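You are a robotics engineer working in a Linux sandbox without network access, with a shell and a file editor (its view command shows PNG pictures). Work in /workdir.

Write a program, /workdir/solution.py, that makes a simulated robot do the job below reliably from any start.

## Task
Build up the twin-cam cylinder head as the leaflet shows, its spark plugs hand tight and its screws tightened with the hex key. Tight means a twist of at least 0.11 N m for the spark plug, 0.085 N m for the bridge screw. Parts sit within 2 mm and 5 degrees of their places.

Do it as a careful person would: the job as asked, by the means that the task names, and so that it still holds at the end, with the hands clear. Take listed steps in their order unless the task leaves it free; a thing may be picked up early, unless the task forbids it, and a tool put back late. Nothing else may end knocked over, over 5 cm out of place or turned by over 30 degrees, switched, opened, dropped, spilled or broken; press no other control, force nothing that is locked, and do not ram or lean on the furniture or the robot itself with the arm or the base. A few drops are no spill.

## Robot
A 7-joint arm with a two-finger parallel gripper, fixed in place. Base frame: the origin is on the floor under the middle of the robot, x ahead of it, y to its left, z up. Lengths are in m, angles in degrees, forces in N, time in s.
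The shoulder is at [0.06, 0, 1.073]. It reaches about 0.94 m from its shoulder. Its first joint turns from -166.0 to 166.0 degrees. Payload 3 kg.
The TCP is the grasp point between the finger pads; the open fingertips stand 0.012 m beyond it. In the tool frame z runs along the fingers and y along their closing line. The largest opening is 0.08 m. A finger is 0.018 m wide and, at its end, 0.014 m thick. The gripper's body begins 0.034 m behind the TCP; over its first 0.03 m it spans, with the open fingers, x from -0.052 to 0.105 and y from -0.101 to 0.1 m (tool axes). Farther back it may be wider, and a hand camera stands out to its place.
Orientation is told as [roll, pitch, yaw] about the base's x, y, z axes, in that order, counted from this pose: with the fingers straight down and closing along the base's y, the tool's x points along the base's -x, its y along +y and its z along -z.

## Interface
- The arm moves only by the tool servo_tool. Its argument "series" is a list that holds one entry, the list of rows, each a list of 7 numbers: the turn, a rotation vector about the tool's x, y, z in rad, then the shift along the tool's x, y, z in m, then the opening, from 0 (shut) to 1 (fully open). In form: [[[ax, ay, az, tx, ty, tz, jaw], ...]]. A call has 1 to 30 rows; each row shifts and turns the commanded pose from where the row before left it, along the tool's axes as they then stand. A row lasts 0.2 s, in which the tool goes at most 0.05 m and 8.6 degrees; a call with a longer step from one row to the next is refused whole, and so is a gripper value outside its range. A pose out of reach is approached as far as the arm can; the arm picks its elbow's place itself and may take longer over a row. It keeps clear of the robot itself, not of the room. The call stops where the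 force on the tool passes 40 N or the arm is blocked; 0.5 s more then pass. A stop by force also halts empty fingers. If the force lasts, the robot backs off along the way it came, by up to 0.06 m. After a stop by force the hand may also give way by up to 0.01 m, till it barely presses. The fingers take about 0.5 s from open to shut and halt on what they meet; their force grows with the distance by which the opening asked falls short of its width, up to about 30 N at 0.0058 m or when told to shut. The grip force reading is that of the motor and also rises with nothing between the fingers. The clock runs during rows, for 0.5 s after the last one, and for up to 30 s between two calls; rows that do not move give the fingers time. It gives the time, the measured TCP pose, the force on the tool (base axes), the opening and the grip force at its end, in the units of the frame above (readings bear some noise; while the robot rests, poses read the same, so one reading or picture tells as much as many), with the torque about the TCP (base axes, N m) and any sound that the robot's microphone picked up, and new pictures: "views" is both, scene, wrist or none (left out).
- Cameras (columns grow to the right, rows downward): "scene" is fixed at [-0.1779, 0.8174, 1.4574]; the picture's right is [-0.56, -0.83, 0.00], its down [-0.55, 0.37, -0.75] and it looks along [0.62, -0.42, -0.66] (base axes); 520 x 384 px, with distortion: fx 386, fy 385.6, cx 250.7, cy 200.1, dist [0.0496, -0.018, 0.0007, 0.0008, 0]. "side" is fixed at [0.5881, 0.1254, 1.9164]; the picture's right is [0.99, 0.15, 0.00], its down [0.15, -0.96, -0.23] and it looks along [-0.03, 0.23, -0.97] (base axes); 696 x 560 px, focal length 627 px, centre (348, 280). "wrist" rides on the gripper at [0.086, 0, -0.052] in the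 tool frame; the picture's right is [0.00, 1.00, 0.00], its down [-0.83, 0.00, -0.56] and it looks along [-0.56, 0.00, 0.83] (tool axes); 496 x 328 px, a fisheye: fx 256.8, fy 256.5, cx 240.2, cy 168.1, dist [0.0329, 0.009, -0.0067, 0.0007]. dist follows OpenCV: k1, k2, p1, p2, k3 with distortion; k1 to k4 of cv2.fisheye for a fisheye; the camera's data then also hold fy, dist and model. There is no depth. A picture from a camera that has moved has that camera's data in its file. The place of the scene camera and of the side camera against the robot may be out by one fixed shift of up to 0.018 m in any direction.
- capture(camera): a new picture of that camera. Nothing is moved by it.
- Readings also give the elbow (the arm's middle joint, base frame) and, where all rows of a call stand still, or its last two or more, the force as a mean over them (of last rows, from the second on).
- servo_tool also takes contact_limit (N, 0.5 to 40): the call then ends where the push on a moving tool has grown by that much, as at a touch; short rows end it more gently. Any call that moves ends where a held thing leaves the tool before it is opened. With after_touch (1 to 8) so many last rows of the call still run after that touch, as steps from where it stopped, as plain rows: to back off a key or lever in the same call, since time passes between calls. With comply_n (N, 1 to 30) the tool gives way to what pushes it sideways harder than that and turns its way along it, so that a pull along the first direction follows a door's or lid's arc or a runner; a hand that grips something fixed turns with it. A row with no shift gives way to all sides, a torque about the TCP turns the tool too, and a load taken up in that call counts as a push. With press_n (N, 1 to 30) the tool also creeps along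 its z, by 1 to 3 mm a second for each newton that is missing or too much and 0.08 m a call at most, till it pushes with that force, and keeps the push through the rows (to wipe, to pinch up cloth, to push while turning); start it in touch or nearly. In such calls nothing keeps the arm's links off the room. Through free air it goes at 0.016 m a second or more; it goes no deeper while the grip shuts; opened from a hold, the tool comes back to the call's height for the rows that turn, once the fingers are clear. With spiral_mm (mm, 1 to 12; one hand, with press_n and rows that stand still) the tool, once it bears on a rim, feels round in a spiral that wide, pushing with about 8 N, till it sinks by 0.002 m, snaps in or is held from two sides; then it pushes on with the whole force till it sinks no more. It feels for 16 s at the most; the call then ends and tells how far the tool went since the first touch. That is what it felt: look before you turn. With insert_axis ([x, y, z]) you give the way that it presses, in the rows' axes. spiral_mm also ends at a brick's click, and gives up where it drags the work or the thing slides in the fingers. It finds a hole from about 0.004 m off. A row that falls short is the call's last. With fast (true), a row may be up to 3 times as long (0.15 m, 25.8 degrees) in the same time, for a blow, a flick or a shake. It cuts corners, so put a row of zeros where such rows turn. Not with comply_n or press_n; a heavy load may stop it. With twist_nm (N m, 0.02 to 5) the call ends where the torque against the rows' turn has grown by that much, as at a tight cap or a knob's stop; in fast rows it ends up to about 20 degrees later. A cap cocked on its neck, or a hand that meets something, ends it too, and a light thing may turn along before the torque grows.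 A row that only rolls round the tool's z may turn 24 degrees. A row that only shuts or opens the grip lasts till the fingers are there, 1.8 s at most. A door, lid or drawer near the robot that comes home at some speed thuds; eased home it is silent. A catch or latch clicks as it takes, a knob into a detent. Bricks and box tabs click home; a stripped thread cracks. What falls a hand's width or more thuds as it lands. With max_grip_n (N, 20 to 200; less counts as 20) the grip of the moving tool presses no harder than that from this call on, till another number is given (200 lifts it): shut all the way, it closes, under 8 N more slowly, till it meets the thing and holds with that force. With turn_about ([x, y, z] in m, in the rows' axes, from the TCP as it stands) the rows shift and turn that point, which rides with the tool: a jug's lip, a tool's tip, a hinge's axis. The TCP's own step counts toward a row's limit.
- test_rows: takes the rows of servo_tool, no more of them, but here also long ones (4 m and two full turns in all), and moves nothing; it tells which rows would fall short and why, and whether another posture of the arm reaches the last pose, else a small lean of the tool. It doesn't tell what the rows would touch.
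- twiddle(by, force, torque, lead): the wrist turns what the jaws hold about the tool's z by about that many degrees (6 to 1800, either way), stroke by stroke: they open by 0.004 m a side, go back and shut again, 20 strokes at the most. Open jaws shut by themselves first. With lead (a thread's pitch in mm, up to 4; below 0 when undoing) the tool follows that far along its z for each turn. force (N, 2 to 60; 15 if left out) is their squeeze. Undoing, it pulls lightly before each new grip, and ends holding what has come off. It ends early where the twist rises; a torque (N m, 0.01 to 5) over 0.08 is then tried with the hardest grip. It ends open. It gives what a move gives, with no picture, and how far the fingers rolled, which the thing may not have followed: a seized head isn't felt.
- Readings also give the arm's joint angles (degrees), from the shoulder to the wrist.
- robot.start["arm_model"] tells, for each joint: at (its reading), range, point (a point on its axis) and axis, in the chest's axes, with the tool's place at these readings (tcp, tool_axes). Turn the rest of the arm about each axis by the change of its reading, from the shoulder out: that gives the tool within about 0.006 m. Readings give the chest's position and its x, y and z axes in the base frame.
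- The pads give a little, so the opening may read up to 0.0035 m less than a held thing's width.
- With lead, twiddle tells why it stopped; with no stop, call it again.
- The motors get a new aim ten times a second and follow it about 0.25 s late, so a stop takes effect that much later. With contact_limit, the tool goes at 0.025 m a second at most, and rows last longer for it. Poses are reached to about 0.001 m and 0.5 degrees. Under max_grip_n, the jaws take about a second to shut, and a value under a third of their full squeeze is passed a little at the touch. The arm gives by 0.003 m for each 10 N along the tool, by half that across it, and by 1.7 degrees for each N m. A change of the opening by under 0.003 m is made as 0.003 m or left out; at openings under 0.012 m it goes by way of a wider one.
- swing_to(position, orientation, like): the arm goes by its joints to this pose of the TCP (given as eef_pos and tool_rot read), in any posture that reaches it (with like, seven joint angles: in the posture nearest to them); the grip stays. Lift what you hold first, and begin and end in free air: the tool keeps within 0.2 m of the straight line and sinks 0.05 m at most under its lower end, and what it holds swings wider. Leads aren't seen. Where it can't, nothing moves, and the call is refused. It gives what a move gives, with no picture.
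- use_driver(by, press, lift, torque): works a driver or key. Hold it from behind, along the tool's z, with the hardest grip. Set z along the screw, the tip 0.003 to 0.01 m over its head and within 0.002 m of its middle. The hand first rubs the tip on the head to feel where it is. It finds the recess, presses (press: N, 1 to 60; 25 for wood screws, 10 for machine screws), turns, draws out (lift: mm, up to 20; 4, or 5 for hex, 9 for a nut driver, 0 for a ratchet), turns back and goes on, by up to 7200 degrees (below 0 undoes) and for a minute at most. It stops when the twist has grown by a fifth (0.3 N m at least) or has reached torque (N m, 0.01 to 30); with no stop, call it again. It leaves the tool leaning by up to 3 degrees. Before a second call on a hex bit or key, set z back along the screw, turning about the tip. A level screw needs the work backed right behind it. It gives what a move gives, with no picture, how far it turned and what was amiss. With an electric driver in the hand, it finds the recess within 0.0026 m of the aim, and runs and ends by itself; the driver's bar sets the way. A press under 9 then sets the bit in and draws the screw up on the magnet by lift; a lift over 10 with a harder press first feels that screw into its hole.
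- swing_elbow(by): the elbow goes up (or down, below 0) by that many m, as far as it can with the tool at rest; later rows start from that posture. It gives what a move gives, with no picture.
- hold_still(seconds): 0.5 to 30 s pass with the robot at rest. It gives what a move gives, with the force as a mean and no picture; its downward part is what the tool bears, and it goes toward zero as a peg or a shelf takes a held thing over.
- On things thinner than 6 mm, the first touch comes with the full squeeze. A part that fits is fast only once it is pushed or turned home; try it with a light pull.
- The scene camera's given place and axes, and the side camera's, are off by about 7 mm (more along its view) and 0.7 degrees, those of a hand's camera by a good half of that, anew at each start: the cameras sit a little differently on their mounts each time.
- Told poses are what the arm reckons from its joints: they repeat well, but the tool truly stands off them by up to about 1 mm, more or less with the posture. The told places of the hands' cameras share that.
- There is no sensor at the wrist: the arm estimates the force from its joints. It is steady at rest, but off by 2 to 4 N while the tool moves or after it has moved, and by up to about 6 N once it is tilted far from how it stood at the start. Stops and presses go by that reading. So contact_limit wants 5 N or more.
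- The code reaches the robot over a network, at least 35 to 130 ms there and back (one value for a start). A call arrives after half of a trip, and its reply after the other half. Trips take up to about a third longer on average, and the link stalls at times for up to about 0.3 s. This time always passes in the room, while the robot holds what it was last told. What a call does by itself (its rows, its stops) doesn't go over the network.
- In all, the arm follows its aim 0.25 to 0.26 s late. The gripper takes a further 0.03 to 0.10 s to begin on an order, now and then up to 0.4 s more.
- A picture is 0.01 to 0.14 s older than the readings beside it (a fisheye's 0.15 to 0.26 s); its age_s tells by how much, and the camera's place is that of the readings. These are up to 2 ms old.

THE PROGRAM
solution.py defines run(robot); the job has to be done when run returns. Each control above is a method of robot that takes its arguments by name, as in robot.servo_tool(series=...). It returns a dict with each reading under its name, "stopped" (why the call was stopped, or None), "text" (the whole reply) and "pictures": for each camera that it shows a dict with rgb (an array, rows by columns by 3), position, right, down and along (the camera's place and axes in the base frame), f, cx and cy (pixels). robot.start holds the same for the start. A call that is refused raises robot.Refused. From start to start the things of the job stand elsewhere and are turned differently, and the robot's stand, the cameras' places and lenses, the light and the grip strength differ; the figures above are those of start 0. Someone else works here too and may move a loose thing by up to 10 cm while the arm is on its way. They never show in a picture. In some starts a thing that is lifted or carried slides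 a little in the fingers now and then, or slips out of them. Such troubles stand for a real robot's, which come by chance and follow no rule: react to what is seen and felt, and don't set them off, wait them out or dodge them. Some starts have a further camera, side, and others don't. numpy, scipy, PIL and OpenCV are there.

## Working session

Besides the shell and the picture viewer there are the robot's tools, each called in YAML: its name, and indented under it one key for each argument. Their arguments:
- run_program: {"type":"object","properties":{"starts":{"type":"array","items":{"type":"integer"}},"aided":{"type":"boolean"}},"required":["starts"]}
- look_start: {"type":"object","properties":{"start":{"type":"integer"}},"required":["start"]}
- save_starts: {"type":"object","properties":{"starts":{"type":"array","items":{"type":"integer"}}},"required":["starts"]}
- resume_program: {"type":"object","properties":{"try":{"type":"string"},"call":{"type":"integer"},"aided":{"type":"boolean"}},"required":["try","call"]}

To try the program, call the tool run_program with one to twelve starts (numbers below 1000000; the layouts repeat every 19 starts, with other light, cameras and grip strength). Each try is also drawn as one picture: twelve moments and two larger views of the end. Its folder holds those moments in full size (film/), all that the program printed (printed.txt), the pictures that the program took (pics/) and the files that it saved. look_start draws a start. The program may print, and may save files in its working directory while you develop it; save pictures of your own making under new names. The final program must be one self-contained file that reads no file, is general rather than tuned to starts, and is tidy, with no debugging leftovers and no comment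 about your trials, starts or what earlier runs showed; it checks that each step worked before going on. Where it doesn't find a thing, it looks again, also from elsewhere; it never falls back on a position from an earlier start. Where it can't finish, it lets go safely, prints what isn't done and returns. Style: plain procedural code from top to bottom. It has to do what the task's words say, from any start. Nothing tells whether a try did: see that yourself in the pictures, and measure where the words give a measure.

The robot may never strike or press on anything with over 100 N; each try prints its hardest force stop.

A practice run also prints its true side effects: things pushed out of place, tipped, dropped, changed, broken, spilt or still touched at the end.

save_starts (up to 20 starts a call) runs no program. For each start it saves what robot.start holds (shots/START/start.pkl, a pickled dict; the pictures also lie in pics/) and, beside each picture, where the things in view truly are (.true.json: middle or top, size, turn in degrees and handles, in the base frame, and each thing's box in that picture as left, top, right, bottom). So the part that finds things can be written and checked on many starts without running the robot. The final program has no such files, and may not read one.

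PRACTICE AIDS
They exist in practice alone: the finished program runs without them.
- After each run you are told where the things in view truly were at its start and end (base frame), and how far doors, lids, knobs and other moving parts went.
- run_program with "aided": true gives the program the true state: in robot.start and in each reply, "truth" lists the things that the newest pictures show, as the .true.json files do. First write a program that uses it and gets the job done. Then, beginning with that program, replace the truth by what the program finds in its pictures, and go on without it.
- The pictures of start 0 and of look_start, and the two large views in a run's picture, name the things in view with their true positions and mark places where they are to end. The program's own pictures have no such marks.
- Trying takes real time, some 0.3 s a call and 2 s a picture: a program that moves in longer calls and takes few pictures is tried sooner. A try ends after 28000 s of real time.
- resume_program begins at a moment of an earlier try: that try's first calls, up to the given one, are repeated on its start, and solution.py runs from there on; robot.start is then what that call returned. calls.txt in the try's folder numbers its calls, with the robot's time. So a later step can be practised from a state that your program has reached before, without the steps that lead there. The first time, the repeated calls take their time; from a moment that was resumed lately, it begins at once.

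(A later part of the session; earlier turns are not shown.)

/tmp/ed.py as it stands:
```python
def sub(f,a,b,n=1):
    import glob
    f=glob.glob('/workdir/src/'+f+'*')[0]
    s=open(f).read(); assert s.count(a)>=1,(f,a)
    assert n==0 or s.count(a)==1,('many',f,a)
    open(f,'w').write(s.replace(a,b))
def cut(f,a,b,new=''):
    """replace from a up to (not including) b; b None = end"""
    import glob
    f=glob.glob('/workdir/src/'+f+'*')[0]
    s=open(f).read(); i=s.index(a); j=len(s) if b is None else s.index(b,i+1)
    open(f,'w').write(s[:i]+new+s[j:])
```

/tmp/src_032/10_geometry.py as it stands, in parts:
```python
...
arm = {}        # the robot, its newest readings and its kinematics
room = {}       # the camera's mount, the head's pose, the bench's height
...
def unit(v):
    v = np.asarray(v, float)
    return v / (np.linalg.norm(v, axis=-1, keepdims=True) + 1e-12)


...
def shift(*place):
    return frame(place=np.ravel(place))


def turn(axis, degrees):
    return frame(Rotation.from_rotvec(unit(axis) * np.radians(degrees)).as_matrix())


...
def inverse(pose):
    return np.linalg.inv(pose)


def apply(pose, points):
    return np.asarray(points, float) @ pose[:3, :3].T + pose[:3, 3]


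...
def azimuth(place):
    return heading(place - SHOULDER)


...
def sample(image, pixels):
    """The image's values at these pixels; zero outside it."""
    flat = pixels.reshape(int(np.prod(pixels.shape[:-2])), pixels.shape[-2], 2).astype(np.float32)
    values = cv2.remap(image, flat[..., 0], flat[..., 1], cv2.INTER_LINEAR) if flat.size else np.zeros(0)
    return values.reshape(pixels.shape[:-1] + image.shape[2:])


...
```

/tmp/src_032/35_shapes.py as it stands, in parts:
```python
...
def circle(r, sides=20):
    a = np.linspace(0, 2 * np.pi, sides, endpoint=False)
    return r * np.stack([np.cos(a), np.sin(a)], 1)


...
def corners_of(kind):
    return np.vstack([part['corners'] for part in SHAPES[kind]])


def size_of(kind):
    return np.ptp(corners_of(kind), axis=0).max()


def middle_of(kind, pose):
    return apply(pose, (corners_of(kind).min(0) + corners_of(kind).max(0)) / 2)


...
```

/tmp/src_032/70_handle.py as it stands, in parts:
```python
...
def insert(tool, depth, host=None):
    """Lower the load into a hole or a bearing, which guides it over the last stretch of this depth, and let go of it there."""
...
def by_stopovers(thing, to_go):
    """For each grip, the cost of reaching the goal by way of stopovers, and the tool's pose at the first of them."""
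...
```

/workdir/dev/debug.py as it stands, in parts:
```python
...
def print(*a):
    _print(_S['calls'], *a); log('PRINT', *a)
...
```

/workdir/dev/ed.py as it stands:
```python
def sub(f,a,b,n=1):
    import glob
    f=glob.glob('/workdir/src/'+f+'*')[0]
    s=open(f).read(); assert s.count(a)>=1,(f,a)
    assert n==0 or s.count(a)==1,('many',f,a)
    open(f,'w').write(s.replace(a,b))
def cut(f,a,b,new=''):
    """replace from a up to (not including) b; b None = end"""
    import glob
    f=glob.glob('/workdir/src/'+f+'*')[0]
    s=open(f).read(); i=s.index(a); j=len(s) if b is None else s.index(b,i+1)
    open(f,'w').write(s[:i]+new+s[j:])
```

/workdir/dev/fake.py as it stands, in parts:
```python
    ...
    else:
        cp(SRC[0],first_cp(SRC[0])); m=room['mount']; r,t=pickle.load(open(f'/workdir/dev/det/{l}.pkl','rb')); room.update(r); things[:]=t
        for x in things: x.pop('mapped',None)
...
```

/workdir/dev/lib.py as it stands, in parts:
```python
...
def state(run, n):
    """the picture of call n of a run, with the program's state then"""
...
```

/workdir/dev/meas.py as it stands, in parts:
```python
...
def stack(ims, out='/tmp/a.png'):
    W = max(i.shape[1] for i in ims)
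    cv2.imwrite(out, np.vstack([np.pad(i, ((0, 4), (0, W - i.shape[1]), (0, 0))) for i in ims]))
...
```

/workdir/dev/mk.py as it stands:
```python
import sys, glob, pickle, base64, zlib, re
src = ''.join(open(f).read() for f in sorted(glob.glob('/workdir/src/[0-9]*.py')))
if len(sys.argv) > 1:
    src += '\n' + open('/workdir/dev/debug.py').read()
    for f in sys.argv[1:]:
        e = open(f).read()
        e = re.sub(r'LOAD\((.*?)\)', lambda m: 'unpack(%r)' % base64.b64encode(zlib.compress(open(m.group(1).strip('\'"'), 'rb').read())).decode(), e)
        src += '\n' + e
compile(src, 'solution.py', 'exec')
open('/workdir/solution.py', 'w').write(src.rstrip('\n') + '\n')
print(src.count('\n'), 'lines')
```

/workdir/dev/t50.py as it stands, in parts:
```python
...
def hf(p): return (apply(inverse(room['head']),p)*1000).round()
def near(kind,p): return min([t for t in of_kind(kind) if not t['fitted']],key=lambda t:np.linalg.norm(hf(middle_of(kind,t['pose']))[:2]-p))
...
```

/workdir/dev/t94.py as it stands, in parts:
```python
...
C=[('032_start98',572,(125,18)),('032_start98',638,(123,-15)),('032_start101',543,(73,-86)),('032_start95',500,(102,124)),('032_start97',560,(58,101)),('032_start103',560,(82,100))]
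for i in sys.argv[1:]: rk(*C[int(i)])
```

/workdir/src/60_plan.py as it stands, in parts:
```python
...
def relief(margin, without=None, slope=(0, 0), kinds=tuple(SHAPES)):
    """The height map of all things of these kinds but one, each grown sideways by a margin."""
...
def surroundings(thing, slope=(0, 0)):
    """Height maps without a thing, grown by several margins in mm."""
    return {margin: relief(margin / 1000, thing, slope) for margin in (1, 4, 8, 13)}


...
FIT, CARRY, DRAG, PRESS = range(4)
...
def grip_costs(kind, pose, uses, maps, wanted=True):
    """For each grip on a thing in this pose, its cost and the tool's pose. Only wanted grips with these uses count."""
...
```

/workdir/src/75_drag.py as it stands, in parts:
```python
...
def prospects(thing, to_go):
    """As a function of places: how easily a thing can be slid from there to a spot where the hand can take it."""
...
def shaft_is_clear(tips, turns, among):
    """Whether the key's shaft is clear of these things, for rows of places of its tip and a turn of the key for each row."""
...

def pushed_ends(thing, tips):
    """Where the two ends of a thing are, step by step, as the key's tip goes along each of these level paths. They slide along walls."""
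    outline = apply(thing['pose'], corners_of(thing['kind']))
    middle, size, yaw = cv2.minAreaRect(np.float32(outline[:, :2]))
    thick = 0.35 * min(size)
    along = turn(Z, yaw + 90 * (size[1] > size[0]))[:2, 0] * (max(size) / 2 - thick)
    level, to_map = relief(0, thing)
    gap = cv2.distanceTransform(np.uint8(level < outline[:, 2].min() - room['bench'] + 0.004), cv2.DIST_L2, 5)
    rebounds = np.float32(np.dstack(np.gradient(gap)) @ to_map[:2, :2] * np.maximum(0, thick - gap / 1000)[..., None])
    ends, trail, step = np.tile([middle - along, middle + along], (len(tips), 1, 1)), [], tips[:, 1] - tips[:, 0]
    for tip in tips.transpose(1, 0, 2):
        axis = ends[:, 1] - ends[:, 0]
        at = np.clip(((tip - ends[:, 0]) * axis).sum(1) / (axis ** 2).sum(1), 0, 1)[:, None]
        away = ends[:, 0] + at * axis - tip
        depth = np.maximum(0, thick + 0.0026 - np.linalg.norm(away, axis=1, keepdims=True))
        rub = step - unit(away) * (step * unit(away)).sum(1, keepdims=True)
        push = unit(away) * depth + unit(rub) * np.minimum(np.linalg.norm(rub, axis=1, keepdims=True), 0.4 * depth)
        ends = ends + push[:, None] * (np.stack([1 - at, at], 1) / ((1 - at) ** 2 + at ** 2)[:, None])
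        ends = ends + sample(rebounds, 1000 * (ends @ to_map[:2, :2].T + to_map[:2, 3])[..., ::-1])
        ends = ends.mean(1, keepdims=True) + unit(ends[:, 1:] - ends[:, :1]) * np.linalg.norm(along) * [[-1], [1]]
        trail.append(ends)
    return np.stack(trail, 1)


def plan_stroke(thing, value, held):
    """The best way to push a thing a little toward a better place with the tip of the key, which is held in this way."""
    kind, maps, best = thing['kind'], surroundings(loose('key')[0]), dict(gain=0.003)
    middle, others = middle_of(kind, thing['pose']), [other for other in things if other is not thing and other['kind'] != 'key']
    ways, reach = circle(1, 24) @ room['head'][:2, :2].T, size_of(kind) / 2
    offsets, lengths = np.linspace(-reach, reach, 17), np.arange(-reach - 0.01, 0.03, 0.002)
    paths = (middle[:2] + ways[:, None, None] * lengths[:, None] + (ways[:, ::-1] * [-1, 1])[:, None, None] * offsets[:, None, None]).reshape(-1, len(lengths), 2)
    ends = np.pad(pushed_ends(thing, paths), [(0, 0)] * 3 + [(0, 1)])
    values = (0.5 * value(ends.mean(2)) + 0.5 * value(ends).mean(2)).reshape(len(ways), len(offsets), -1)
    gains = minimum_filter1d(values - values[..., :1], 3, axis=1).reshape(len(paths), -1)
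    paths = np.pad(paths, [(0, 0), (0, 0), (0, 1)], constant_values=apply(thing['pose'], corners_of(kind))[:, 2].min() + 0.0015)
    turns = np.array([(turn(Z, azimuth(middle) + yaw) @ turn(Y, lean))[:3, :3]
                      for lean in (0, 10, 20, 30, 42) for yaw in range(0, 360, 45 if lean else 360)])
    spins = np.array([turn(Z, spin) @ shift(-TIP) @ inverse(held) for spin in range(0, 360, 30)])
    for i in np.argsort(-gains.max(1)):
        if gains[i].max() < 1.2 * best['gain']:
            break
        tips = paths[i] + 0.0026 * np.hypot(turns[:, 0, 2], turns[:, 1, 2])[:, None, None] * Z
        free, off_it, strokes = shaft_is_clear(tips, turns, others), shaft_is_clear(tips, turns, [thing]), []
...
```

```bash
cd /workdir/dev; export OMP_NUM_THREADS=1 OPENBLAS_NUM_THREADS=1; cat /tmp/f1.txt; pkill -f t94.py; cat > /tmp/e.py <<'EOF'
import sys; sys.path.insert(0,'/workdir/dev')
from ed import *
cut('75','def pushed_ends(','def plan_stroke(','''def walls_round(thing):
    """As a function of places: how far they are from what would stop a sliding thing, and the way that leads off it."""
    level, to_map = relief(0, thing)
    free = level < apply(thing['pose'], corners_of(thing['kind']))[:, 2].min() - room['bench'] + 0.004
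    gap = np.subtract(*(cv2.distanceTransform(np.uint8(side), cv2.DIST_L2, 5) for side in (free, ~free)))
    field = np.float32(np.dstack([gap / 1000, unit(np.dstack(np.gradient(gap))) @ to_map[:2, :2]]))
    return lambda places: np.split(sample(field, 1000 * (places @ to_map[:2, :2].T + to_map[:2, 3])[..., ::-1]), [1], -1)


def pushed_ends(thing, tips):
    """Where the two ends of a thing are, step by step, as the key's tip goes along each of these level paths."""
    middle, size, yaw = cv2.minAreaRect(np.float32(apply(thing['pose'], corners_of(thing['kind']))[:, :2]))
    thick, walls = 0.35 * min(size), walls_round(thing)
    along = turn(Z, yaw + 90 * (size[1] > size[0]))[:2, 0] * (max(size) / 2 - thick)
    ends, trail, step = np.tile([middle - along, middle + along], (len(tips), 1, 1)), [], tips[:, 1] - tips[:, 0]
    nearest = np.minimum(walls(ends)[0], thick)
    for tip in tips.transpose(1, 0, 2):
        axis = ends[:, 1] - ends[:, 0]
        at = np.clip(((tip - ends[:, 0]) * axis).sum(1) / (axis ** 2).sum(1), 0, 1)[:, None]
        away = ends[:, 0] + at * axis - tip
        depth = np.maximum(0, thick + 0.0026 - np.linalg.norm(away, axis=1, keepdims=True))
        rub = step - unit(away) * (step * unit(away)).sum(1, keepdims=True)
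        push = unit(away) * depth + unit(rub) * np.minimum(np.linalg.norm(rub, axis=1, keepdims=True), 0.4 * depth)
        ends = ends + push[:, None] * (np.stack([1 - at, at], 1) / ((1 - at) ** 2 + at ** 2)[:, None])
        gap, off_wall = walls(ends)
        ends = ends + off_wall * np.maximum(0, nearest - gap)
        ends = ends.mean(1, keepdims=True) + unit(ends[:, 1:] - ends[:, :1]) * np.linalg.norm(along) * [[-1], [1]]
        trail.append(ends)
    return np.stack(trail, 1)


''')
EOF
python3 /tmp/e.py; (timeout 500 python3 t94.py 0 2 4 > /tmp/f1.txt 2>&1 &); timeout 500 python3 t94.py 1 3 5; sleep 30; cat /tmp/f1.txt
```

```text
032_start98 572
  STUCK [125.  17. -78.] 68
032_start101 543
  stroke [ 73. -86. -70.] [-0.97 -0.17] 0.64 [[51.0, -82.0], [95.0, -107.0]] [0. 0. 1.] 12
  ok [ 100. -102.  -70.] 17
032_start97 560
  stroke [ 58. 102. -78.] [0.99 0.12] 0.06 [[79.0, 100.0], [33.0, 100.0]] [0.05 0.17 0.98] 15
  stroke [ 53. 108. -78.] [0.98 0.19] 0.07 [[32.0, 101.0], [60.0, 117.0]] [0. 0. 1.] 5
  stroke [ 65. 121. -78.] [ 0.88 -0.47] 0.18 [[44.0, 126.0], [94.0, 126.0]] [0. 0. 1.] 1
  stroke [ 99. 123. -78.] [-0.19 -0.98] 0.19 [[90.0, 123.0], [128.0, 123.0]] [0. 0. 1.] 7
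  ok [134. 123. -78.] 9
032_start98 638
  stroke [124. -16. -78.] [ 0.1  -0.99] 0.03 [[130.0, -1.0], [125.0, -4.0]] [ 0.17 -0.04  0.98] 29
  stroke [124. -17. -78.] [ 0.07 -0.99] 0.06 [[124.0, 4.0], [124.0, -44.0]] [0.29 0.19 0.94] 26
  stroke [128. -58. -78.] [ 0.47 -0.88] 0.22 [[125.0, -71.0], [146.0, -35.0]] [0.15 0.09 0.98] 7
  ok [146. -29. -78.] 3
032_start95 500
  stroke [102. 123. -78.] [ 0.93 -0.35] 0.05 [[83.0, 127.0], [121.0, 127.0]] [-0.29 -0.18  0.94] 5
  stroke [126. 129. -78.] [ 0.48 -0.87] 0.08 [[111.0, 145.0], [154.0, 120.0]] [ 0.25 -0.44  0.87] 3
  stroke [157. 114. -78.] [-0.68 -0.73] 0.09 [[153.0, 125.0], [173.0, 90.0]] [-0.1  -0.33  0.94] 5
  stroke [174.  84. -78.] [-0.95 -0.31] 0.07 [[157.0, 89.0], [197.0, 66.0]] [-0.06 -0.16  0.98] 5
  stroke [203.  65. -78.] [-0.42 -0.9 ] 0.08 [[203.0, 85.0], [216.0, 39.0]] [ 0.13 -0.31  0.94] 4
  ok [213.  33. -78.] 17
032_start103 560
  stroke [ 83. 100. -74.] [-0.4  0.9] 0.33 [[74.0, 100.0], [105.0, 118.0]] [-0.17 -0.    0.98] 14
  ok [111. 115. -74.] 15
032_start98 572
  STUCK [125.  17. -78.] 102
032_start101 543
  stroke [ 73. -86. -70.] [-0.97 -0.17] 0.64 [[51.0, -82.0], [95.0, -107.0]] [0. 0. 1.] 13
```

```bash
cd /workdir/dev; export OMP_NUM_THREADS=1 OPENBLAS_NUM_THREADS=1; sed -i 's/^for i in sys.argv/if __name__=="__main__":\n  for i in sys.argv/' t94.py; cat > t95.py <<'EOF'
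from t94 import *
run,n,xy=C[0]; kind='screw'
state(run+'/',max(k for k in (int(f[-8:-4]) for f in glob.glob('/workdir/runs/%s/c[0-9]*.pkl'%run)) if k<=n)); arm.update(load=None,failed=[],blocked=[])
thing=t=near(kind,xy); to_go,_=grip_costs(kind,room['head']@shift(0.088,0.064,0.03),(FIT,),surroundings(None)); via,_=by_stopovers(t,to_go); to_go=np.minimum(via,to_go)-to_go.min()
value=prospects(t,to_go); print(hf(t['pose'][:3,3]),1000*apply(inverse(room['head']),apply(t['pose'],[(0,0,0),(0,0,0.03)])))
print(value(apply(room['head'],[[(x/1000,y/1000,0) for x in (120,125,130,135,140)] for y in range(60,-110,-15)])).round(2))
middle, others = middle_of(kind, thing['pose']), [other for other in things if other is not thing and other['kind'] != 'key']
ways, reach = circle(1, 24) @ room['head'][:2, :2].T, size_of(kind) / 2
offsets, lengths = np.linspace(-reach, reach, 17), np.arange(-reach - 0.01, 0.03, 0.002)
paths = (middle[:2] + ways[:, None, None] * lengths[:, None] + (ways[:, ::-1] * [-1, 1])[:, None, None] * offsets[:, None, None]).reshape(-1, len(lengths), 2)
ends = np.pad(pushed_ends(thing, paths), [(0, 0)] * 3 + [(0, 1)])
values = (0.5 * value(ends.mean(2)) + 0.5 * value(ends).mean(2)).reshape(len(ways), len(offsets), -1)
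g=values-values[...,:1]
for w in (6,17,18,19): print(w*15,g[w].max(1).round(2)[4:14], g[w,:,-1].round(2)[4:14])
paths = np.pad(paths, [(0, 0), (0, 0), (0, 1)], constant_values=apply(thing['pose'], corners_of(kind))[:, 2].min() + 0.0015)
turns = np.array([(turn(Z, azimuth(middle) + yaw) @ turn(Y, lean))[:3, :3] for lean in (0, 10, 20, 30, 42) for yaw in range(0, 360, 45 if lean else 360)])
for o in (8,9,10):
    i=18*17+o; tips = paths[i] + 0.0026 * np.hypot(turns[:, 0, 2], turns[:, 1, 2])[:, None, None] * Z
    free=shaft_is_clear(tips, turns, others); print(o,hf(paths[i,0]),hf(ends[i,-1].mean(0)),free.sum(1))
EOF
python3 t95.py; cat /tmp/f1.txt
```

```text
[125.  32. -79.] [[125.41878524  32.08576731 -79.40246214]
 [125.38496436   2.24976752 -76.27005533]]
[[8.   8.33 8.51 8.58 8.61]
 [8.   8.33 8.51 8.58 8.61]
 [8.   8.33 8.51 8.58 8.61]
 [8.   8.33 8.51 8.58 8.61]
 [8.   8.33 8.51 8.58 8.61]
 [8.   8.33 8.51 8.58 8.59]
 [8.02 8.33 8.51 8.58 8.61]
 [8.05 8.38 8.54 8.6  8.61]
 [8.05 8.38 8.56 8.63 8.66]
 [8.05 8.38 8.56 8.63 8.66]
 [8.05 8.38 8.56 8.63 8.66]
 [8.5  8.53 8.6  8.63 8.63]]
90 [0.   0.   0.   0.   0.   0.18 0.11 0.01 0.   0.  ] [ 0.   -0.01 -0.12 -0.12 -0.09  0.18  0.11  0.01  0.    0.  ]
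255 [0.02 0.04 0.05 0.09 0.13 0.16 0.06 0.   0.   0.  ] [ 0.02  0.04  0.05  0.09  0.13  0.16  0.06 -0.1  -0.05  0.  ]
270 [0.   0.01 0.11 0.18 0.21 0.   0.   0.   0.   0.  ] [ 0.    0.01  0.11  0.18  0.21 -0.13 -0.12 -0.01  0.    0.  ]
285 [0.03 0.09 0.17 0.22 0.25 0.28 0.26 0.   0.   0.  ] [ 0.03  0.09  0.17  0.22  0.25  0.28  0.26 -0.06 -0.03  0.  ]
8 [125.  42. -81.] [ 133.   -5. -822.] [28 28 28  0 28 28 28 28 28 28  0  0  0 28 28 28 28 28  0  0  0 28 28 28 28 28  0  0  0  0 28 28 28]
9 [127.  42. -81.] [ 123.   -1. -822.] [28 28 28 28 28 28 28 28 28 28 28  0 26 28 28 28 28 28 27  0  0 28 28 28 28 28  0  0  0 28 28 28 28]
10 [129.  42. -81.] [ 123.   14. -822.] [28 28 28 28 28 28 28 28 28 28 28  0 28 28 28 28 28 28 28  0  0 28 28 28 28 28 20  0  0 28 28 28 28]
032_start98 572
  STUCK [125.  17. -78.] 102
032_start101 543
  stroke [ 73. -86. -70.] [-0.97 -0.17] 0.64 [[51.0, -82.0], [95.0, -107.0]] [0. 0. 1.] 13
  ok [ 100. -102.  -70.] 17
032_start97 560
  stroke [ 58. 102. -78.] [0.99 0.12] 0.06 [[79.0, 100.0], [33.0, 100.0]] [0.05 0.17 0.98] 18
  stroke [ 53. 108. -78.] [0.98 0.19] 0.07 [[32.0, 101.0], [60.0, 117.0]] [0. 0. 1.] 5
  stroke [ 65. 121. -78.] [ 0.88 -0.47] 0.18 [[44.0, 126.0], [94.0, 126.0]] [0. 0. 1.] 2
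  stroke [ 99. 123. -78.] [-0.19 -0.98] 0.19 [[90.0, 123.0], [128.0, 123.0]] [0. 0. 1.] 7
  ok [134. 123. -78.] 9
```

```bash
cd /workdir/dev; export OMP_NUM_THREADS=1 OPENBLAS_NUM_THREADS=1; cat > /tmp/e.py <<'EOF'
import sys; sys.path.insert(0,'/workdir/dev')
from ed import *
sub('75',"""    gains = minimum_filter1d(values - values[..., :1], 3, axis=1).reshape(len(paths), -1)
""","""    gains = values - values[..., :1]        # the tip may pass a little to either side: a sure gain counts more than a likely one
    gains = np.maximum(minimum_filter1d(gains, 3, axis=1), 0.2 * uniform_filter1d(gains, 3, axis=1)).reshape(len(paths), -1)
""")
sub('10',"minimum_filter1d\n","minimum_filter1d, uniform_filter1d\n")
EOF
python3 /tmp/e.py; (timeout 500 python3 t94.py 0  > /tmp/f1.txt 2>&1 &); timeout 500 python3 t94.py 1 3; cat /tmp/f1.txt
```

```text
032_start98 638
  stroke [124. -16. -78.] [ 0.1  -0.99] 0.04 [[124.0, -38.0], [137.0, 10.0]] [ 0.65 -0.14  0.74] 30
  ok [136.  17. -78.] 3
032_start95 500
  stroke [102. 123. -78.] [ 0.93 -0.35] 0.05 [[83.0, 127.0], [121.0, 127.0]] [-0.29 -0.18  0.94] 6
  stroke [126. 129. -78.] [ 0.48 -0.87] 0.08 [[111.0, 145.0], [154.0, 120.0]] [ 0.25 -0.44  0.87] 3
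  stroke [157. 114. -78.] [-0.68 -0.73] 0.09 [[153.0, 125.0], [173.0, 90.0]] [-0.1  -0.33  0.94] 6
  stroke [174.  84. -78.] [-0.95 -0.31] 0.07 [[157.0, 89.0], [197.0, 66.0]] [-0.06 -0.16  0.98] 5
  stroke [203.  65. -78.] [-0.42 -0.9 ] 0.08 [[203.0, 85.0], [216.0, 39.0]] [ 0.13 -0.31  0.94] 4
  ok [213.  33. -78.] 17
032_start98 572
  stroke [125.  17. -78.] [-0.   -0.99] 0.02 [[134.0, 20.0], [124.0, 14.0]] [0.42 0.28 0.87] 32
  stroke [130.  13. -78.] [ 0.01 -0.99] 0.12 [[124.0, 32.0], [148.0, -10.0]] [ 0.65 -0.14  0.74] 12
  ok [152. -14. -78.] 15
```

```bash
cd /workdir/dev; export OMP_NUM_THREADS=1 OPENBLAS_NUM_THREADS=1; cat > /tmp/e.py <<'EOF'
import sys; sys.path.insert(0,'/workdir/dev')
from ed import *
sub('75',"""    nearest = np.minimum(walls(ends)[0], thick)
""","""    nearest, jammed = np.minimum(walls(ends)[0], thick), False
""")
sub('75',"""        ends = ends + push[:, None] * (np.stack([1 - at, at], 1) / ((1 - at) ** 2 + at ** 2)[:, None])
""","""        jammed = jammed | (depth > 0.0035)
        ends = ends + (push * ~jammed)[:, None] * (np.stack([1 - at, at], 1) / ((1 - at) ** 2 + at ** 2)[:, None])
""")
EOF
python3 /tmp/e.py; (timeout 500 python3 t94.py 0  > /tmp/f1.txt 2>&1 &); timeout 500 python3 t94.py 1 4; cat /tmp/f1.txt; cat none.py; grep -l LOAD *.py | head; cat exp_key.py | head -8
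```

```text
032_start98 638
  stroke [124. -16. -78.] [ 0.1  -0.99] 0.04 [[124.0, -38.0], [137.0, 10.0]] [ 0.65 -0.14  0.74] 20
  ok [136.  17. -78.] 3
032_start97 560
  stroke [ 58. 102. -78.] [0.99 0.12] 0.06 [[79.0, 100.0], [33.0, 100.0]] [0.05 0.17 0.98] 16
  stroke [ 53. 108. -78.] [0.98 0.19] 0.07 [[32.0, 101.0], [60.0, 117.0]] [0. 0. 1.] 5
  stroke [ 65. 121. -78.] [ 0.88 -0.47] 0.18 [[44.0, 126.0], [94.0, 126.0]] [0. 0. 1.] 1
  stroke [ 99. 123. -78.] [-0.19 -0.98] 0.19 [[90.0, 123.0], [128.0, 123.0]] [0. 0. 1.] 7
  ok [134. 123. -78.] 9
032_start98 572
  stroke [125.  17. -78.] [-0.   -0.99] 0.01 [[124.0, -5.0], [148.0, 37.0]] [ 0.66 -0.13  0.74] 23
  stroke [125.  19. -78.] [-0.06 -0.99] 0.03 [[125.0, 41.0], [125.0, -9.0]] [ 0.17 -0.03  0.98] 22
  ok [134.   5. -78.] 17

e10.py
e11.py
e12.py
e14.py
e15.py
e6.py
e7.py
e8.py
e9.py
mk.py
import json
PARTS = [p for p in PARTS if p[0] in ('bridge', 'screw')]
def tip_h():
    return mm(apply(inverse(room['head']) @ arm['pose'] @ arm['held'], TIP)).tolist()
def out(**k):
    _print(json.dumps(k), file=open('exp.txt', 'a'))
def draw_out(n=7):
    end = arm['pose']
```

```bash
cd /workdir; sed -n '648,652p' runs/032_start98/calls.txt | cut -c1-100; awk '$1==650' runs/032_start98/all.txt | cut -c1-80; cat > dev/r.py <<'EOF'
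CP = LOAD('/workdir/runs/032_start98/cp_650.pkl')
CP[0]['failed'] = []
def tighten_screw(*a): return True
check_camshafts = lambda: None
EOF
python3 dev/mk.py dev/r.py
```

```text
648 1983.0 s servo_tool
649 1987.1 s servo_tool
650 1988.1 s servo_tool
651 1993.1 s servo_tool
652 1994.1 s servo_tool
650 servo_tool 1988.1 <100.7 -110.0 35.6|0.07 0.33 -0.94> rot [  0.1 -19.9 -12. 
2399 lines
```

resume_program:
  try: "032_start98"
  call: 650
  aided: true

```text
start 98: the program ran to its end; ended at 2482 s after 147 calls; force stops 0; side effects: none; picture: runs/033_start98/film.png
truly, at the start (base frame, m): large tappet middle [0.527, 0.426, 0.752], turned -138.0 degrees; large tappet middle [0.495, 0.291, 0.752], turned 83.0 degrees; large tappet middle [0.531, 0.23, 0.752], turned 154.0 degrees; large tappet middle [0.539, 0.355, 0.752], turned -178.0 degrees; small tappet middle [0.469, 0.192, 0.752], turned 174.0 degrees; small tappet middle [0.689, 0.407, 0.752], turned -86.0 degrees; small tappet middle [0.42, 0.192, 0.752], turned -82.0 degrees; small tappet middle [0.54, 0.495, 0.752], turned 117.0 degrees; inlet camshaft middle [0.49, 0.039, 0.759], turned 88.0 degrees; exhaust camshaft middle [0.761, 0.251, 0.776], turned -103.0 degrees; bearing bridge middle [0.676, -0.292, 0.749], turned -105.0 degrees; bearing bridge middle [0.726, -0.226, 0.749], turned 78.0 degrees; spark plug middle [0.545, -0.041, 0.75], turned -19.0 degrees; spark plug middle [0.599, -0.193, 0.75], turned 7.0 degrees; bridge screw middle [0.429, -0.112, 0.744], turned -172.0 degrees; bridge screw middle [0.667, -0.143, 0.744], turned 104.0 degrees
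truly, at the end (base frame, m): large tappet middle [0.703, -0.059, 0.819], turned 88.0 degrees; large tappet middle [0.703, 0.059, 0.819], turned -47.0 degrees; large tappet middle [0.703, 0.025, 0.819], turned -17.0 degrees; large tappet middle [0.703, -0.024, 0.819], turned -178.0 degrees; small tappet middle [0.617, 0.025, 0.819], turned -81.0 degrees; small tappet middle [0.617, -0.06, 0.819], turned -156.0 degrees; small tappet middle [0.617, -0.025, 0.819], turned 9.0 degrees; small tappet middle [0.617, 0.06, 0.819], turned -3.0 degrees; inlet camshaft middle [0.703, 0.013, 0.844], turned -90.0 degrees; exhaust camshaft middle [0.617, 0.008, 0.844], turned -90.0 degrees; bearing bridge middle [0.66, -0.088, 0.854], turned -90.0 degrees; bearing bridge middle [0.66, 0.088, 0.854], turned -90.0 degrees; spark plug middle [0.66, -0.042, 0.848], turned 61.0 degrees; spark plug middle [0.66, 0.042, 0.848], turned -106.0 degrees; bridge screw middle [0.596, 0.088, 0.859], turned 119.0 degrees; bridge screw middle [0.724, -0.088, 0.859], turned 85.0 degrees
797 end t=2482 cpu=160
```

```bash
cd /workdir; ls; ls src dev; wc -l src/*; python3 dev/mk.py; wc -l solution.py
```

```text
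__pycache__
dev
pics
runs
shots
solution.py
src
start0
dev:
Z.pkl
base.py
data.py
debug.py
det
det.py
e1.py
e10.py
e11.py
e12.py
e13.py
e14.py
e15.py
e2.py
e3.py
e4.py
e5.py
e6.py
e7.py
e8.py
e9.py
ed.py
exp_key.py
fake.py
fing.py
lg
lib.py
m1.py
meas.py
mk.py
mo.py
mont.py
motion0.py
n1.py
n2.py
near.py
none.py
ortho.py
pl.py
pv.py
r.py
room0.pkl
room2.pkl
room4.pkl
room8.pkl
show.py
t1.py
t10.py
t11.py
t12.py
t13.py
t14.py
t15.py
t16.py
t17.py
t18.py
t19.py
t2.py
t20.py
t21.py
t22.py
t23.py
t24.py
t3.py
t30.py
t31.py
t32.py
t33.py
t34.py
t35.py
t36.py
t37.py
t4.py
t40.py
t41.py
t42.py
t43.py
t44.py
t45.py
t46.py
t47.py
t48.py
t49.py
t5.py
t50.py
t51.py
t52.py
t53.py
t54.py
t55.py
t56.py
t57.py
t58.py
t59.py
t6.py
t60.py
t61.py
t62.py
t63.py
t64.py
t65.py
t66.py
t67.py
t68.py
t69.py
t7.py
t70.py
t71.py
t72.py
t73.py
t74.py
t75.py
t76.py
t77.py
t78.py
t79.py
t8.py
t80.py
t81.py
t82.py
t83.py
t84.py
t85.py
t86.py
t87.py
t88.py
t89.py
t9.py
t90.py
t91.py
t92.py
t93.py
t94.py
t95.py
tri.py
truth.py
v0.py
v1.py
v2.py

src:
10_geometry.py
20_arm.py
30_edges.py
35_shapes.py
40_head.py
45_find_head.py
50_survey.py
60_plan.py
65_move.py
70_handle.py
75_drag.py
80_job.py
   157 src/10_geometry.py
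   142 src/20_arm.py
   100 src/30_edges.py
   171 src/35_shapes.py
   135 src/40_head.py
    55 src/45_find_head.py
   294 src/50_survey.py
   268 src/60_plan.py
   126 src/65_move.py
   344 src/70_handle.py
   207 src/75_drag.py
   289 src/80_job.py
  2288 total
2288 lines
2288 solution.py
```

```bash
cd /workdir; cat dev/mk.py; cat src/10_geometry* src/20_arm*
```

```text
import sys, glob, pickle, base64, zlib, re
src = ''.join(open(f).read() for f in sorted(glob.glob('/workdir/src/[0-9]*.py')))
if len(sys.argv) > 1:
    src += '\n' + open('/workdir/dev/debug.py').read()
    for f in sys.argv[1:]:
        e = open(f).read()
        e = re.sub(r'LOAD\((.*?)\)', lambda m: 'unpack(%r)' % base64.b64encode(zlib.compress(open(m.group(1).strip('\'"'), 'rb').read())).decode(), e)
        src += '\n' + e
compile(src, 'solution.py', 'exec')
open('/workdir/solution.py', 'w').write(src.rstrip('\n') + '\n')
print(src.count('\n'), 'lines')
"""Builds up the twin-cam cylinder head: plugs, tappets, camshafts, bridges, screws.

Lengths are in m and angles in degrees; a pose is a 4 x 4 matrix in the base frame.
"""
from itertools import product

import cv2
import numpy as np
from scipy.ndimage import gaussian_filter1d, maximum_filter1d, minimum_filter1d, uniform_filter1d
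from scipy.optimize import least_squares
from scipy.spatial import ConvexHull
from scipy.spatial.transform import Rotation

X, Y, Z = np.eye(3)
SHOULDER = np.array([0.06, 0.0, 1.073])
STRETCH = 0.716                 # from the shoulder to the wrist, with the elbow nearly straight

arm = {}        # the robot, its newest readings and its kinematics
room = {}       # the camera's mount, the head's pose, the bench's height
things = []     # what has been found: kind, pose, and whether it is fitted


class Trouble(Exception):
    """A step did not work out, and may be tried again."""


class Lost(Exception):
    """The job cannot be finished."""


# ---------------------------------------------------------------- poses

def unit(v):
    v = np.asarray(v, float)
    return v / (np.linalg.norm(v, axis=-1, keepdims=True) + 1e-12)


def frame(rotation=np.eye(3), place=(0, 0, 0)):
    pose = np.eye(4)
    pose[:3, :3], pose[:3, 3] = rotation, place
    return pose


def shift(*place):
    return frame(place=np.ravel(place))


def turn(axis, degrees):
    return frame(Rotation.from_rotvec(unit(axis) * np.radians(degrees)).as_matrix())


def nudge(x):
    """The pose of a shift x[:3] and a rotation vector x[3:6] (rad)."""
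    return frame(Rotation.from_rotvec(x[3:6]).as_matrix(), x[:3])


def inverse(pose):
    return np.linalg.inv(pose)


def apply(pose, points):
    return np.asarray(points, float) @ pose[:3, :3].T + pose[:3, 3]


def angle(a, b):
    return np.degrees(np.arccos(np.clip((unit(a) * unit(b)).sum(-1), -1, 1)))


def heading(v):
    return np.degrees(np.arctan2(v[1], v[0]))


def wrap(degrees):
    return (degrees + 180) % 360 - 180


def azimuth(place):
    return heading(place - SHOULDER)


def radius(place):
    return np.linalg.norm((place - SHOULDER)[..., :2], axis=-1)


def apart(a, b):
    """How far two poses differ: m and degrees."""
    d = inverse(a) @ b
    return np.linalg.norm(d[:3, 3]), np.degrees(Rotation.from_matrix(d[:3, :3]).magnitude())


def swing(a, b):
    """The shortest turn that takes direction a to direction b."""
    across = np.cross(a, b)
    return turn(across if np.linalg.norm(across) > 1e-9 else X, angle(a, b))


DOWN = turn(Y, 180)     # the tool with its fingers straight down


def posture(place, spin, lean=0.0):
    """A tool pose: spun from the radial direction, its fingers leaning outward."""
    return shift(place) @ turn(Z, azimuth(place)) @ turn(Y, -lean) @ turn(Z, spin) @ DOWN


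# ---------------------------------------------------------------- cameras

def camera(picture):
    axes = np.array([picture['right'], picture['down'], picture['along']], float).T
    return dict(rgb=picture['rgb'].astype(np.float32),
                pose=frame(Rotation.from_matrix(axes).as_matrix(), picture['position']),
                focal=np.array([picture['f'], picture.get('fy', picture['f'])]),
                centre=np.array([picture['cx'], picture['cy']]),
                dist=np.array(picture.get('dist', np.zeros(5)), float),
                fisheye=picture.get('model') == 'fisheye')


def project(cam, points):
    q = apply(inverse(cam['pose']), points)
    k, r = cam['dist'], np.hypot(q[..., 0], q[..., 1]) + 1e-12
    if cam['fisheye']:
        t = np.minimum(np.arctan2(r, q[..., 2]), 1.45)
        bent = t * (1 + k[0] * t ** 2 + k[1] * t ** 4 + k[2] * t ** 6 + k[3] * t ** 8)
    else:
        t = np.minimum(r / np.maximum(q[..., 2], 1e-6), 1.5)
        bent = t * (1 + k[0] * t ** 2 + k[1] * t ** 4)
    return cam['centre'] + cam['focal'] * q[..., :2] * (bent / r)[..., None]


def rays(cam, pixels):
    u = (np.asarray(pixels, float) - cam['centre']) / cam['focal']
    k, bent = cam['dist'], np.linalg.norm(u, axis=-1) + 1e-12
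    t = bent
    for _ in range(8):
        higher = k[2] * t ** 6 + k[3] * t ** 8 if cam['fisheye'] else 0
        t = bent / (1 + k[0] * t ** 2 + k[1] * t ** 4 + higher)
    t = t if cam['fisheye'] else np.arctan(t)
    local = np.concatenate([u * (np.sin(t) / bent)[..., None], np.cos(t)[..., None]], -1)
    return local @ cam['pose'][:3, :3].T


def on_level(cam, pixels, z):
    way, eye = rays(cam, pixels), cam['pose'][:3, 3]
    return eye + way * ((z - eye[2]) / np.minimum(way[..., 2], -1e-3))[..., None]


def sample(image, pixels):
    """The image's values at these pixels; zero outside it."""
    flat = pixels.reshape(int(np.prod(pixels.shape[:-2])), pixels.shape[-2], 2).astype(np.float32)
    values = cv2.remap(image, flat[..., 0], flat[..., 1], cv2.INTER_LINEAR) if flat.size else np.zeros(0)
    return values.reshape(pixels.shape[:-1] + image.shape[2:])


def grid(half_x, half_y, step):
    x, y = np.meshgrid(np.arange(-half_x, half_x + step / 2, step), np.arange(-half_y, half_y + step / 2, step))
    return np.stack([x, y, 0 * x], -1)


# ---------------------------------------------------------------- the arm

def call(name, **arguments):
    """Use one of the robot's controls and keep its readings."""
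    try:
        reply = getattr(arm['robot'], name)(**arguments)
    except arm['robot'].Refused as refusal:
        raise Trouble(refusal)
    take_readings(reply)
    return reply


def take_readings(reply):
    if 'eef_pos' in reply:
        rotation = Rotation.from_euler('xyz', reply['tool_rot'], degrees=True).as_matrix()
        arm.update(pose=frame(rotation, reply['eef_pos']) @ DOWN, opening=reply['opening'],
                   force=np.array(reply['wrist_force']), joints=np.array(reply['joint angles']))


def chain(joints):
    """Tool poses, joint axes and joint points for rows of joint angles."""
    model = arm['model']
    rotation, offset = np.tile(np.eye(3), (len(joints), 1, 1)), np.tile(arm['chest'], (len(joints), 1))
    axes, points = [], []
    for j in range(7):
        axes.append(rotation @ unit(model['axis'][j]))
        points.append(rotation @ np.array(model['point'][j]) + offset)
        step = Rotation.from_rotvec(axes[j] * np.radians(joints[:, j:j + 1] - model['at'][j])).as_matrix()
        rotation = step @ rotation
        offset = np.einsum('nij,nj->ni', step, offset - points[j]) + points[j]
    poses = np.tile(np.eye(4), (len(joints), 1, 1))
    poses[:, :3, :3] = rotation @ Rotation.from_matrix(np.array(model['tool_axes']).T).as_matrix()
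    poses[:, :3, 3] = rotation @ np.array(model['tcp']) + offset
    return poses, np.stack(axes, 1), np.stack(points, 1)


def spin_of(pose):
    """The tool's turn about its own axis, counted from the radial direction, within the last joint's range."""
    upright = swing(pose[:3, 2], -Z) @ pose
    return wrap(heading(-upright[:3, 0]) - azimuth(pose[:3, 3]) - 45) + 45


def solve_joints(poses, seeds=None):
    """Joint angles, elbow up, for each tool pose, and whether the pose is reached well inside the joints' ranges."""
    poses = np.array(poses)
    low, high = np.array(arm['model']['range']).T + [[7], [-7]]
    high[3], low[3] = 168, 29
    easy = np.array([[azimuth(p[:3, 3]), 30, 0, 105, 0, 50, -spin_of(p)] for p in poses])
    joints = np.clip(easy if seeds is None else seeds, low, high)
    for n in range(45):
        now, axes, points = chain(joints)
        miss = np.concatenate([poses[:, :3, 3] - now[:, :3, 3], 0.2 * Rotation.from_matrix(
            poses[:, :3, :3] @ now[:, :3, :3].transpose(0, 2, 1)).as_rotvec()], 1)
        slope = np.concatenate([np.cross(axes, now[:, None, :3, 3] - points), 0.2 * axes], 2).transpose(0, 2, 1)
        pull = np.radians(easy - joints) * np.array([0.1, 0, 0.3, 0, 0.05, 0, 0]) * (n < 25 and seeds is None)
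        free = np.ones_like(joints)
        for _ in range(2):
            used = slope * free[:, None]
            rest = miss - np.einsum('nij,nj->ni', used, pull)
            gain = np.linalg.solve(used @ used.transpose(0, 2, 1) + 2e-4 * np.eye(6), rest[..., None])
            step = np.degrees((used.transpose(0, 2, 1) @ gain)[..., 0] + pull * free)
            free = free * ~(((joints <= low) & (step < 0)) | ((joints >= high) & (step > 0)))
        step *= np.minimum(1, 15 / (np.abs(step).max(1, keepdims=True) + 1e-9))
        joints = np.clip(joints + step, low, high)
    return joints, np.linalg.norm(miss, axis=1) < 0.0004


def rows_along(poses, step=0.04, start=None):
    """Rows that take the tool through these poses in straight lines."""
    rows, here = [], arm['pose'] if start is None else start
    for goal in poses:
        spin = Rotation.from_matrix(here[:3, :3].T @ goal[:3, :3]).as_rotvec()
        way = goal[:3, 3] - here[:3, 3]
        n = int(max(1, np.ceil(np.linalg.norm(way) / step), np.ceil(np.degrees(np.linalg.norm(spin)) / 8)))
        for i in range(n):
            axes = here[:3, :3] @ Rotation.from_rotvec(spin * i / n).as_matrix()
            rows.append([*map(float, spin / n), *map(float, axes.T @ way / n), arm['jaw']])
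        here = goal
    return rows


def still(n=1):
    return [[0.0] * 6 + [arm['jaw']] for _ in range(n)]


def send(rows, **options):
    for i in range(0, len(rows), 30):
        reply = call('servo_tool', series=[rows[i:i + 30]], **options)
        if reply['stopped']:
            break
    return reply


def move(*poses, step=0.04):
    """Go through free air in straight lines."""
    for way in (poses, poses[-1:]):
        reply = send(rows_along(way, step))
        off, askew = apart(arm['pose'], poses[-1])
        if reply['stopped'] or off > 0.03:
            break
        if off < 0.004 and askew < 2:
            return
    raise Trouble('the arm did not get there: %s' % reply['stopped'])


def settle(goal, tolerance=0.0004):
    """Come to a pose exactly. The arm ignores very short steps, so it comes in anew from a little above."""
    for _ in range(4):
        off, askew = apart(arm['pose'], goal)
        if off < tolerance and askew < 0.3:
            return
        above = shift(0, 0, 0.004) @ goal
        wide = [above @ turn((1, 1, 1), 1.5)] if askew >= 0.3 else []
        if send(rows_along(wide + [above, goal]) + still())['stopped']:
            raise Trouble('the arm met something')


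def set_jaws(opening, **options):
    arm['jaw'] = float(np.clip(opening / 0.08, 0, 1))
    return send(still(3), **options)


def lower(goal, limit=6):
    """Go slowly to a pose, and stop at a touch. Tells how far above that pose the tool ends."""
    for _ in range(2):
        way = arm['pose'][:3, 3] - goal[:3, 3]
        near = shift(way * min(1, 0.008 / np.linalg.norm(way))) @ goal
        rows = rows_along([near], 0.004) if np.linalg.norm(way) > 0.009 else []
        send(rows + rows_along([goal], 0.0015, near if rows else None), contact_limit=limit)
        short = arm['pose'][2, 3] - goal[2, 3]
        if short < 0.002:
            break
    return short


def push_down(force, rows=None, **options):
    """Press straight down with a force, through some rows or at rest."""
    return send(rows or still(8), press_n=force, insert_axis=(-arm['pose'][2, :3]).tolist(), **options)


def rise(height, way=Z):
    move(shift(height * way) @ arm['pose'], step=0.015)
```

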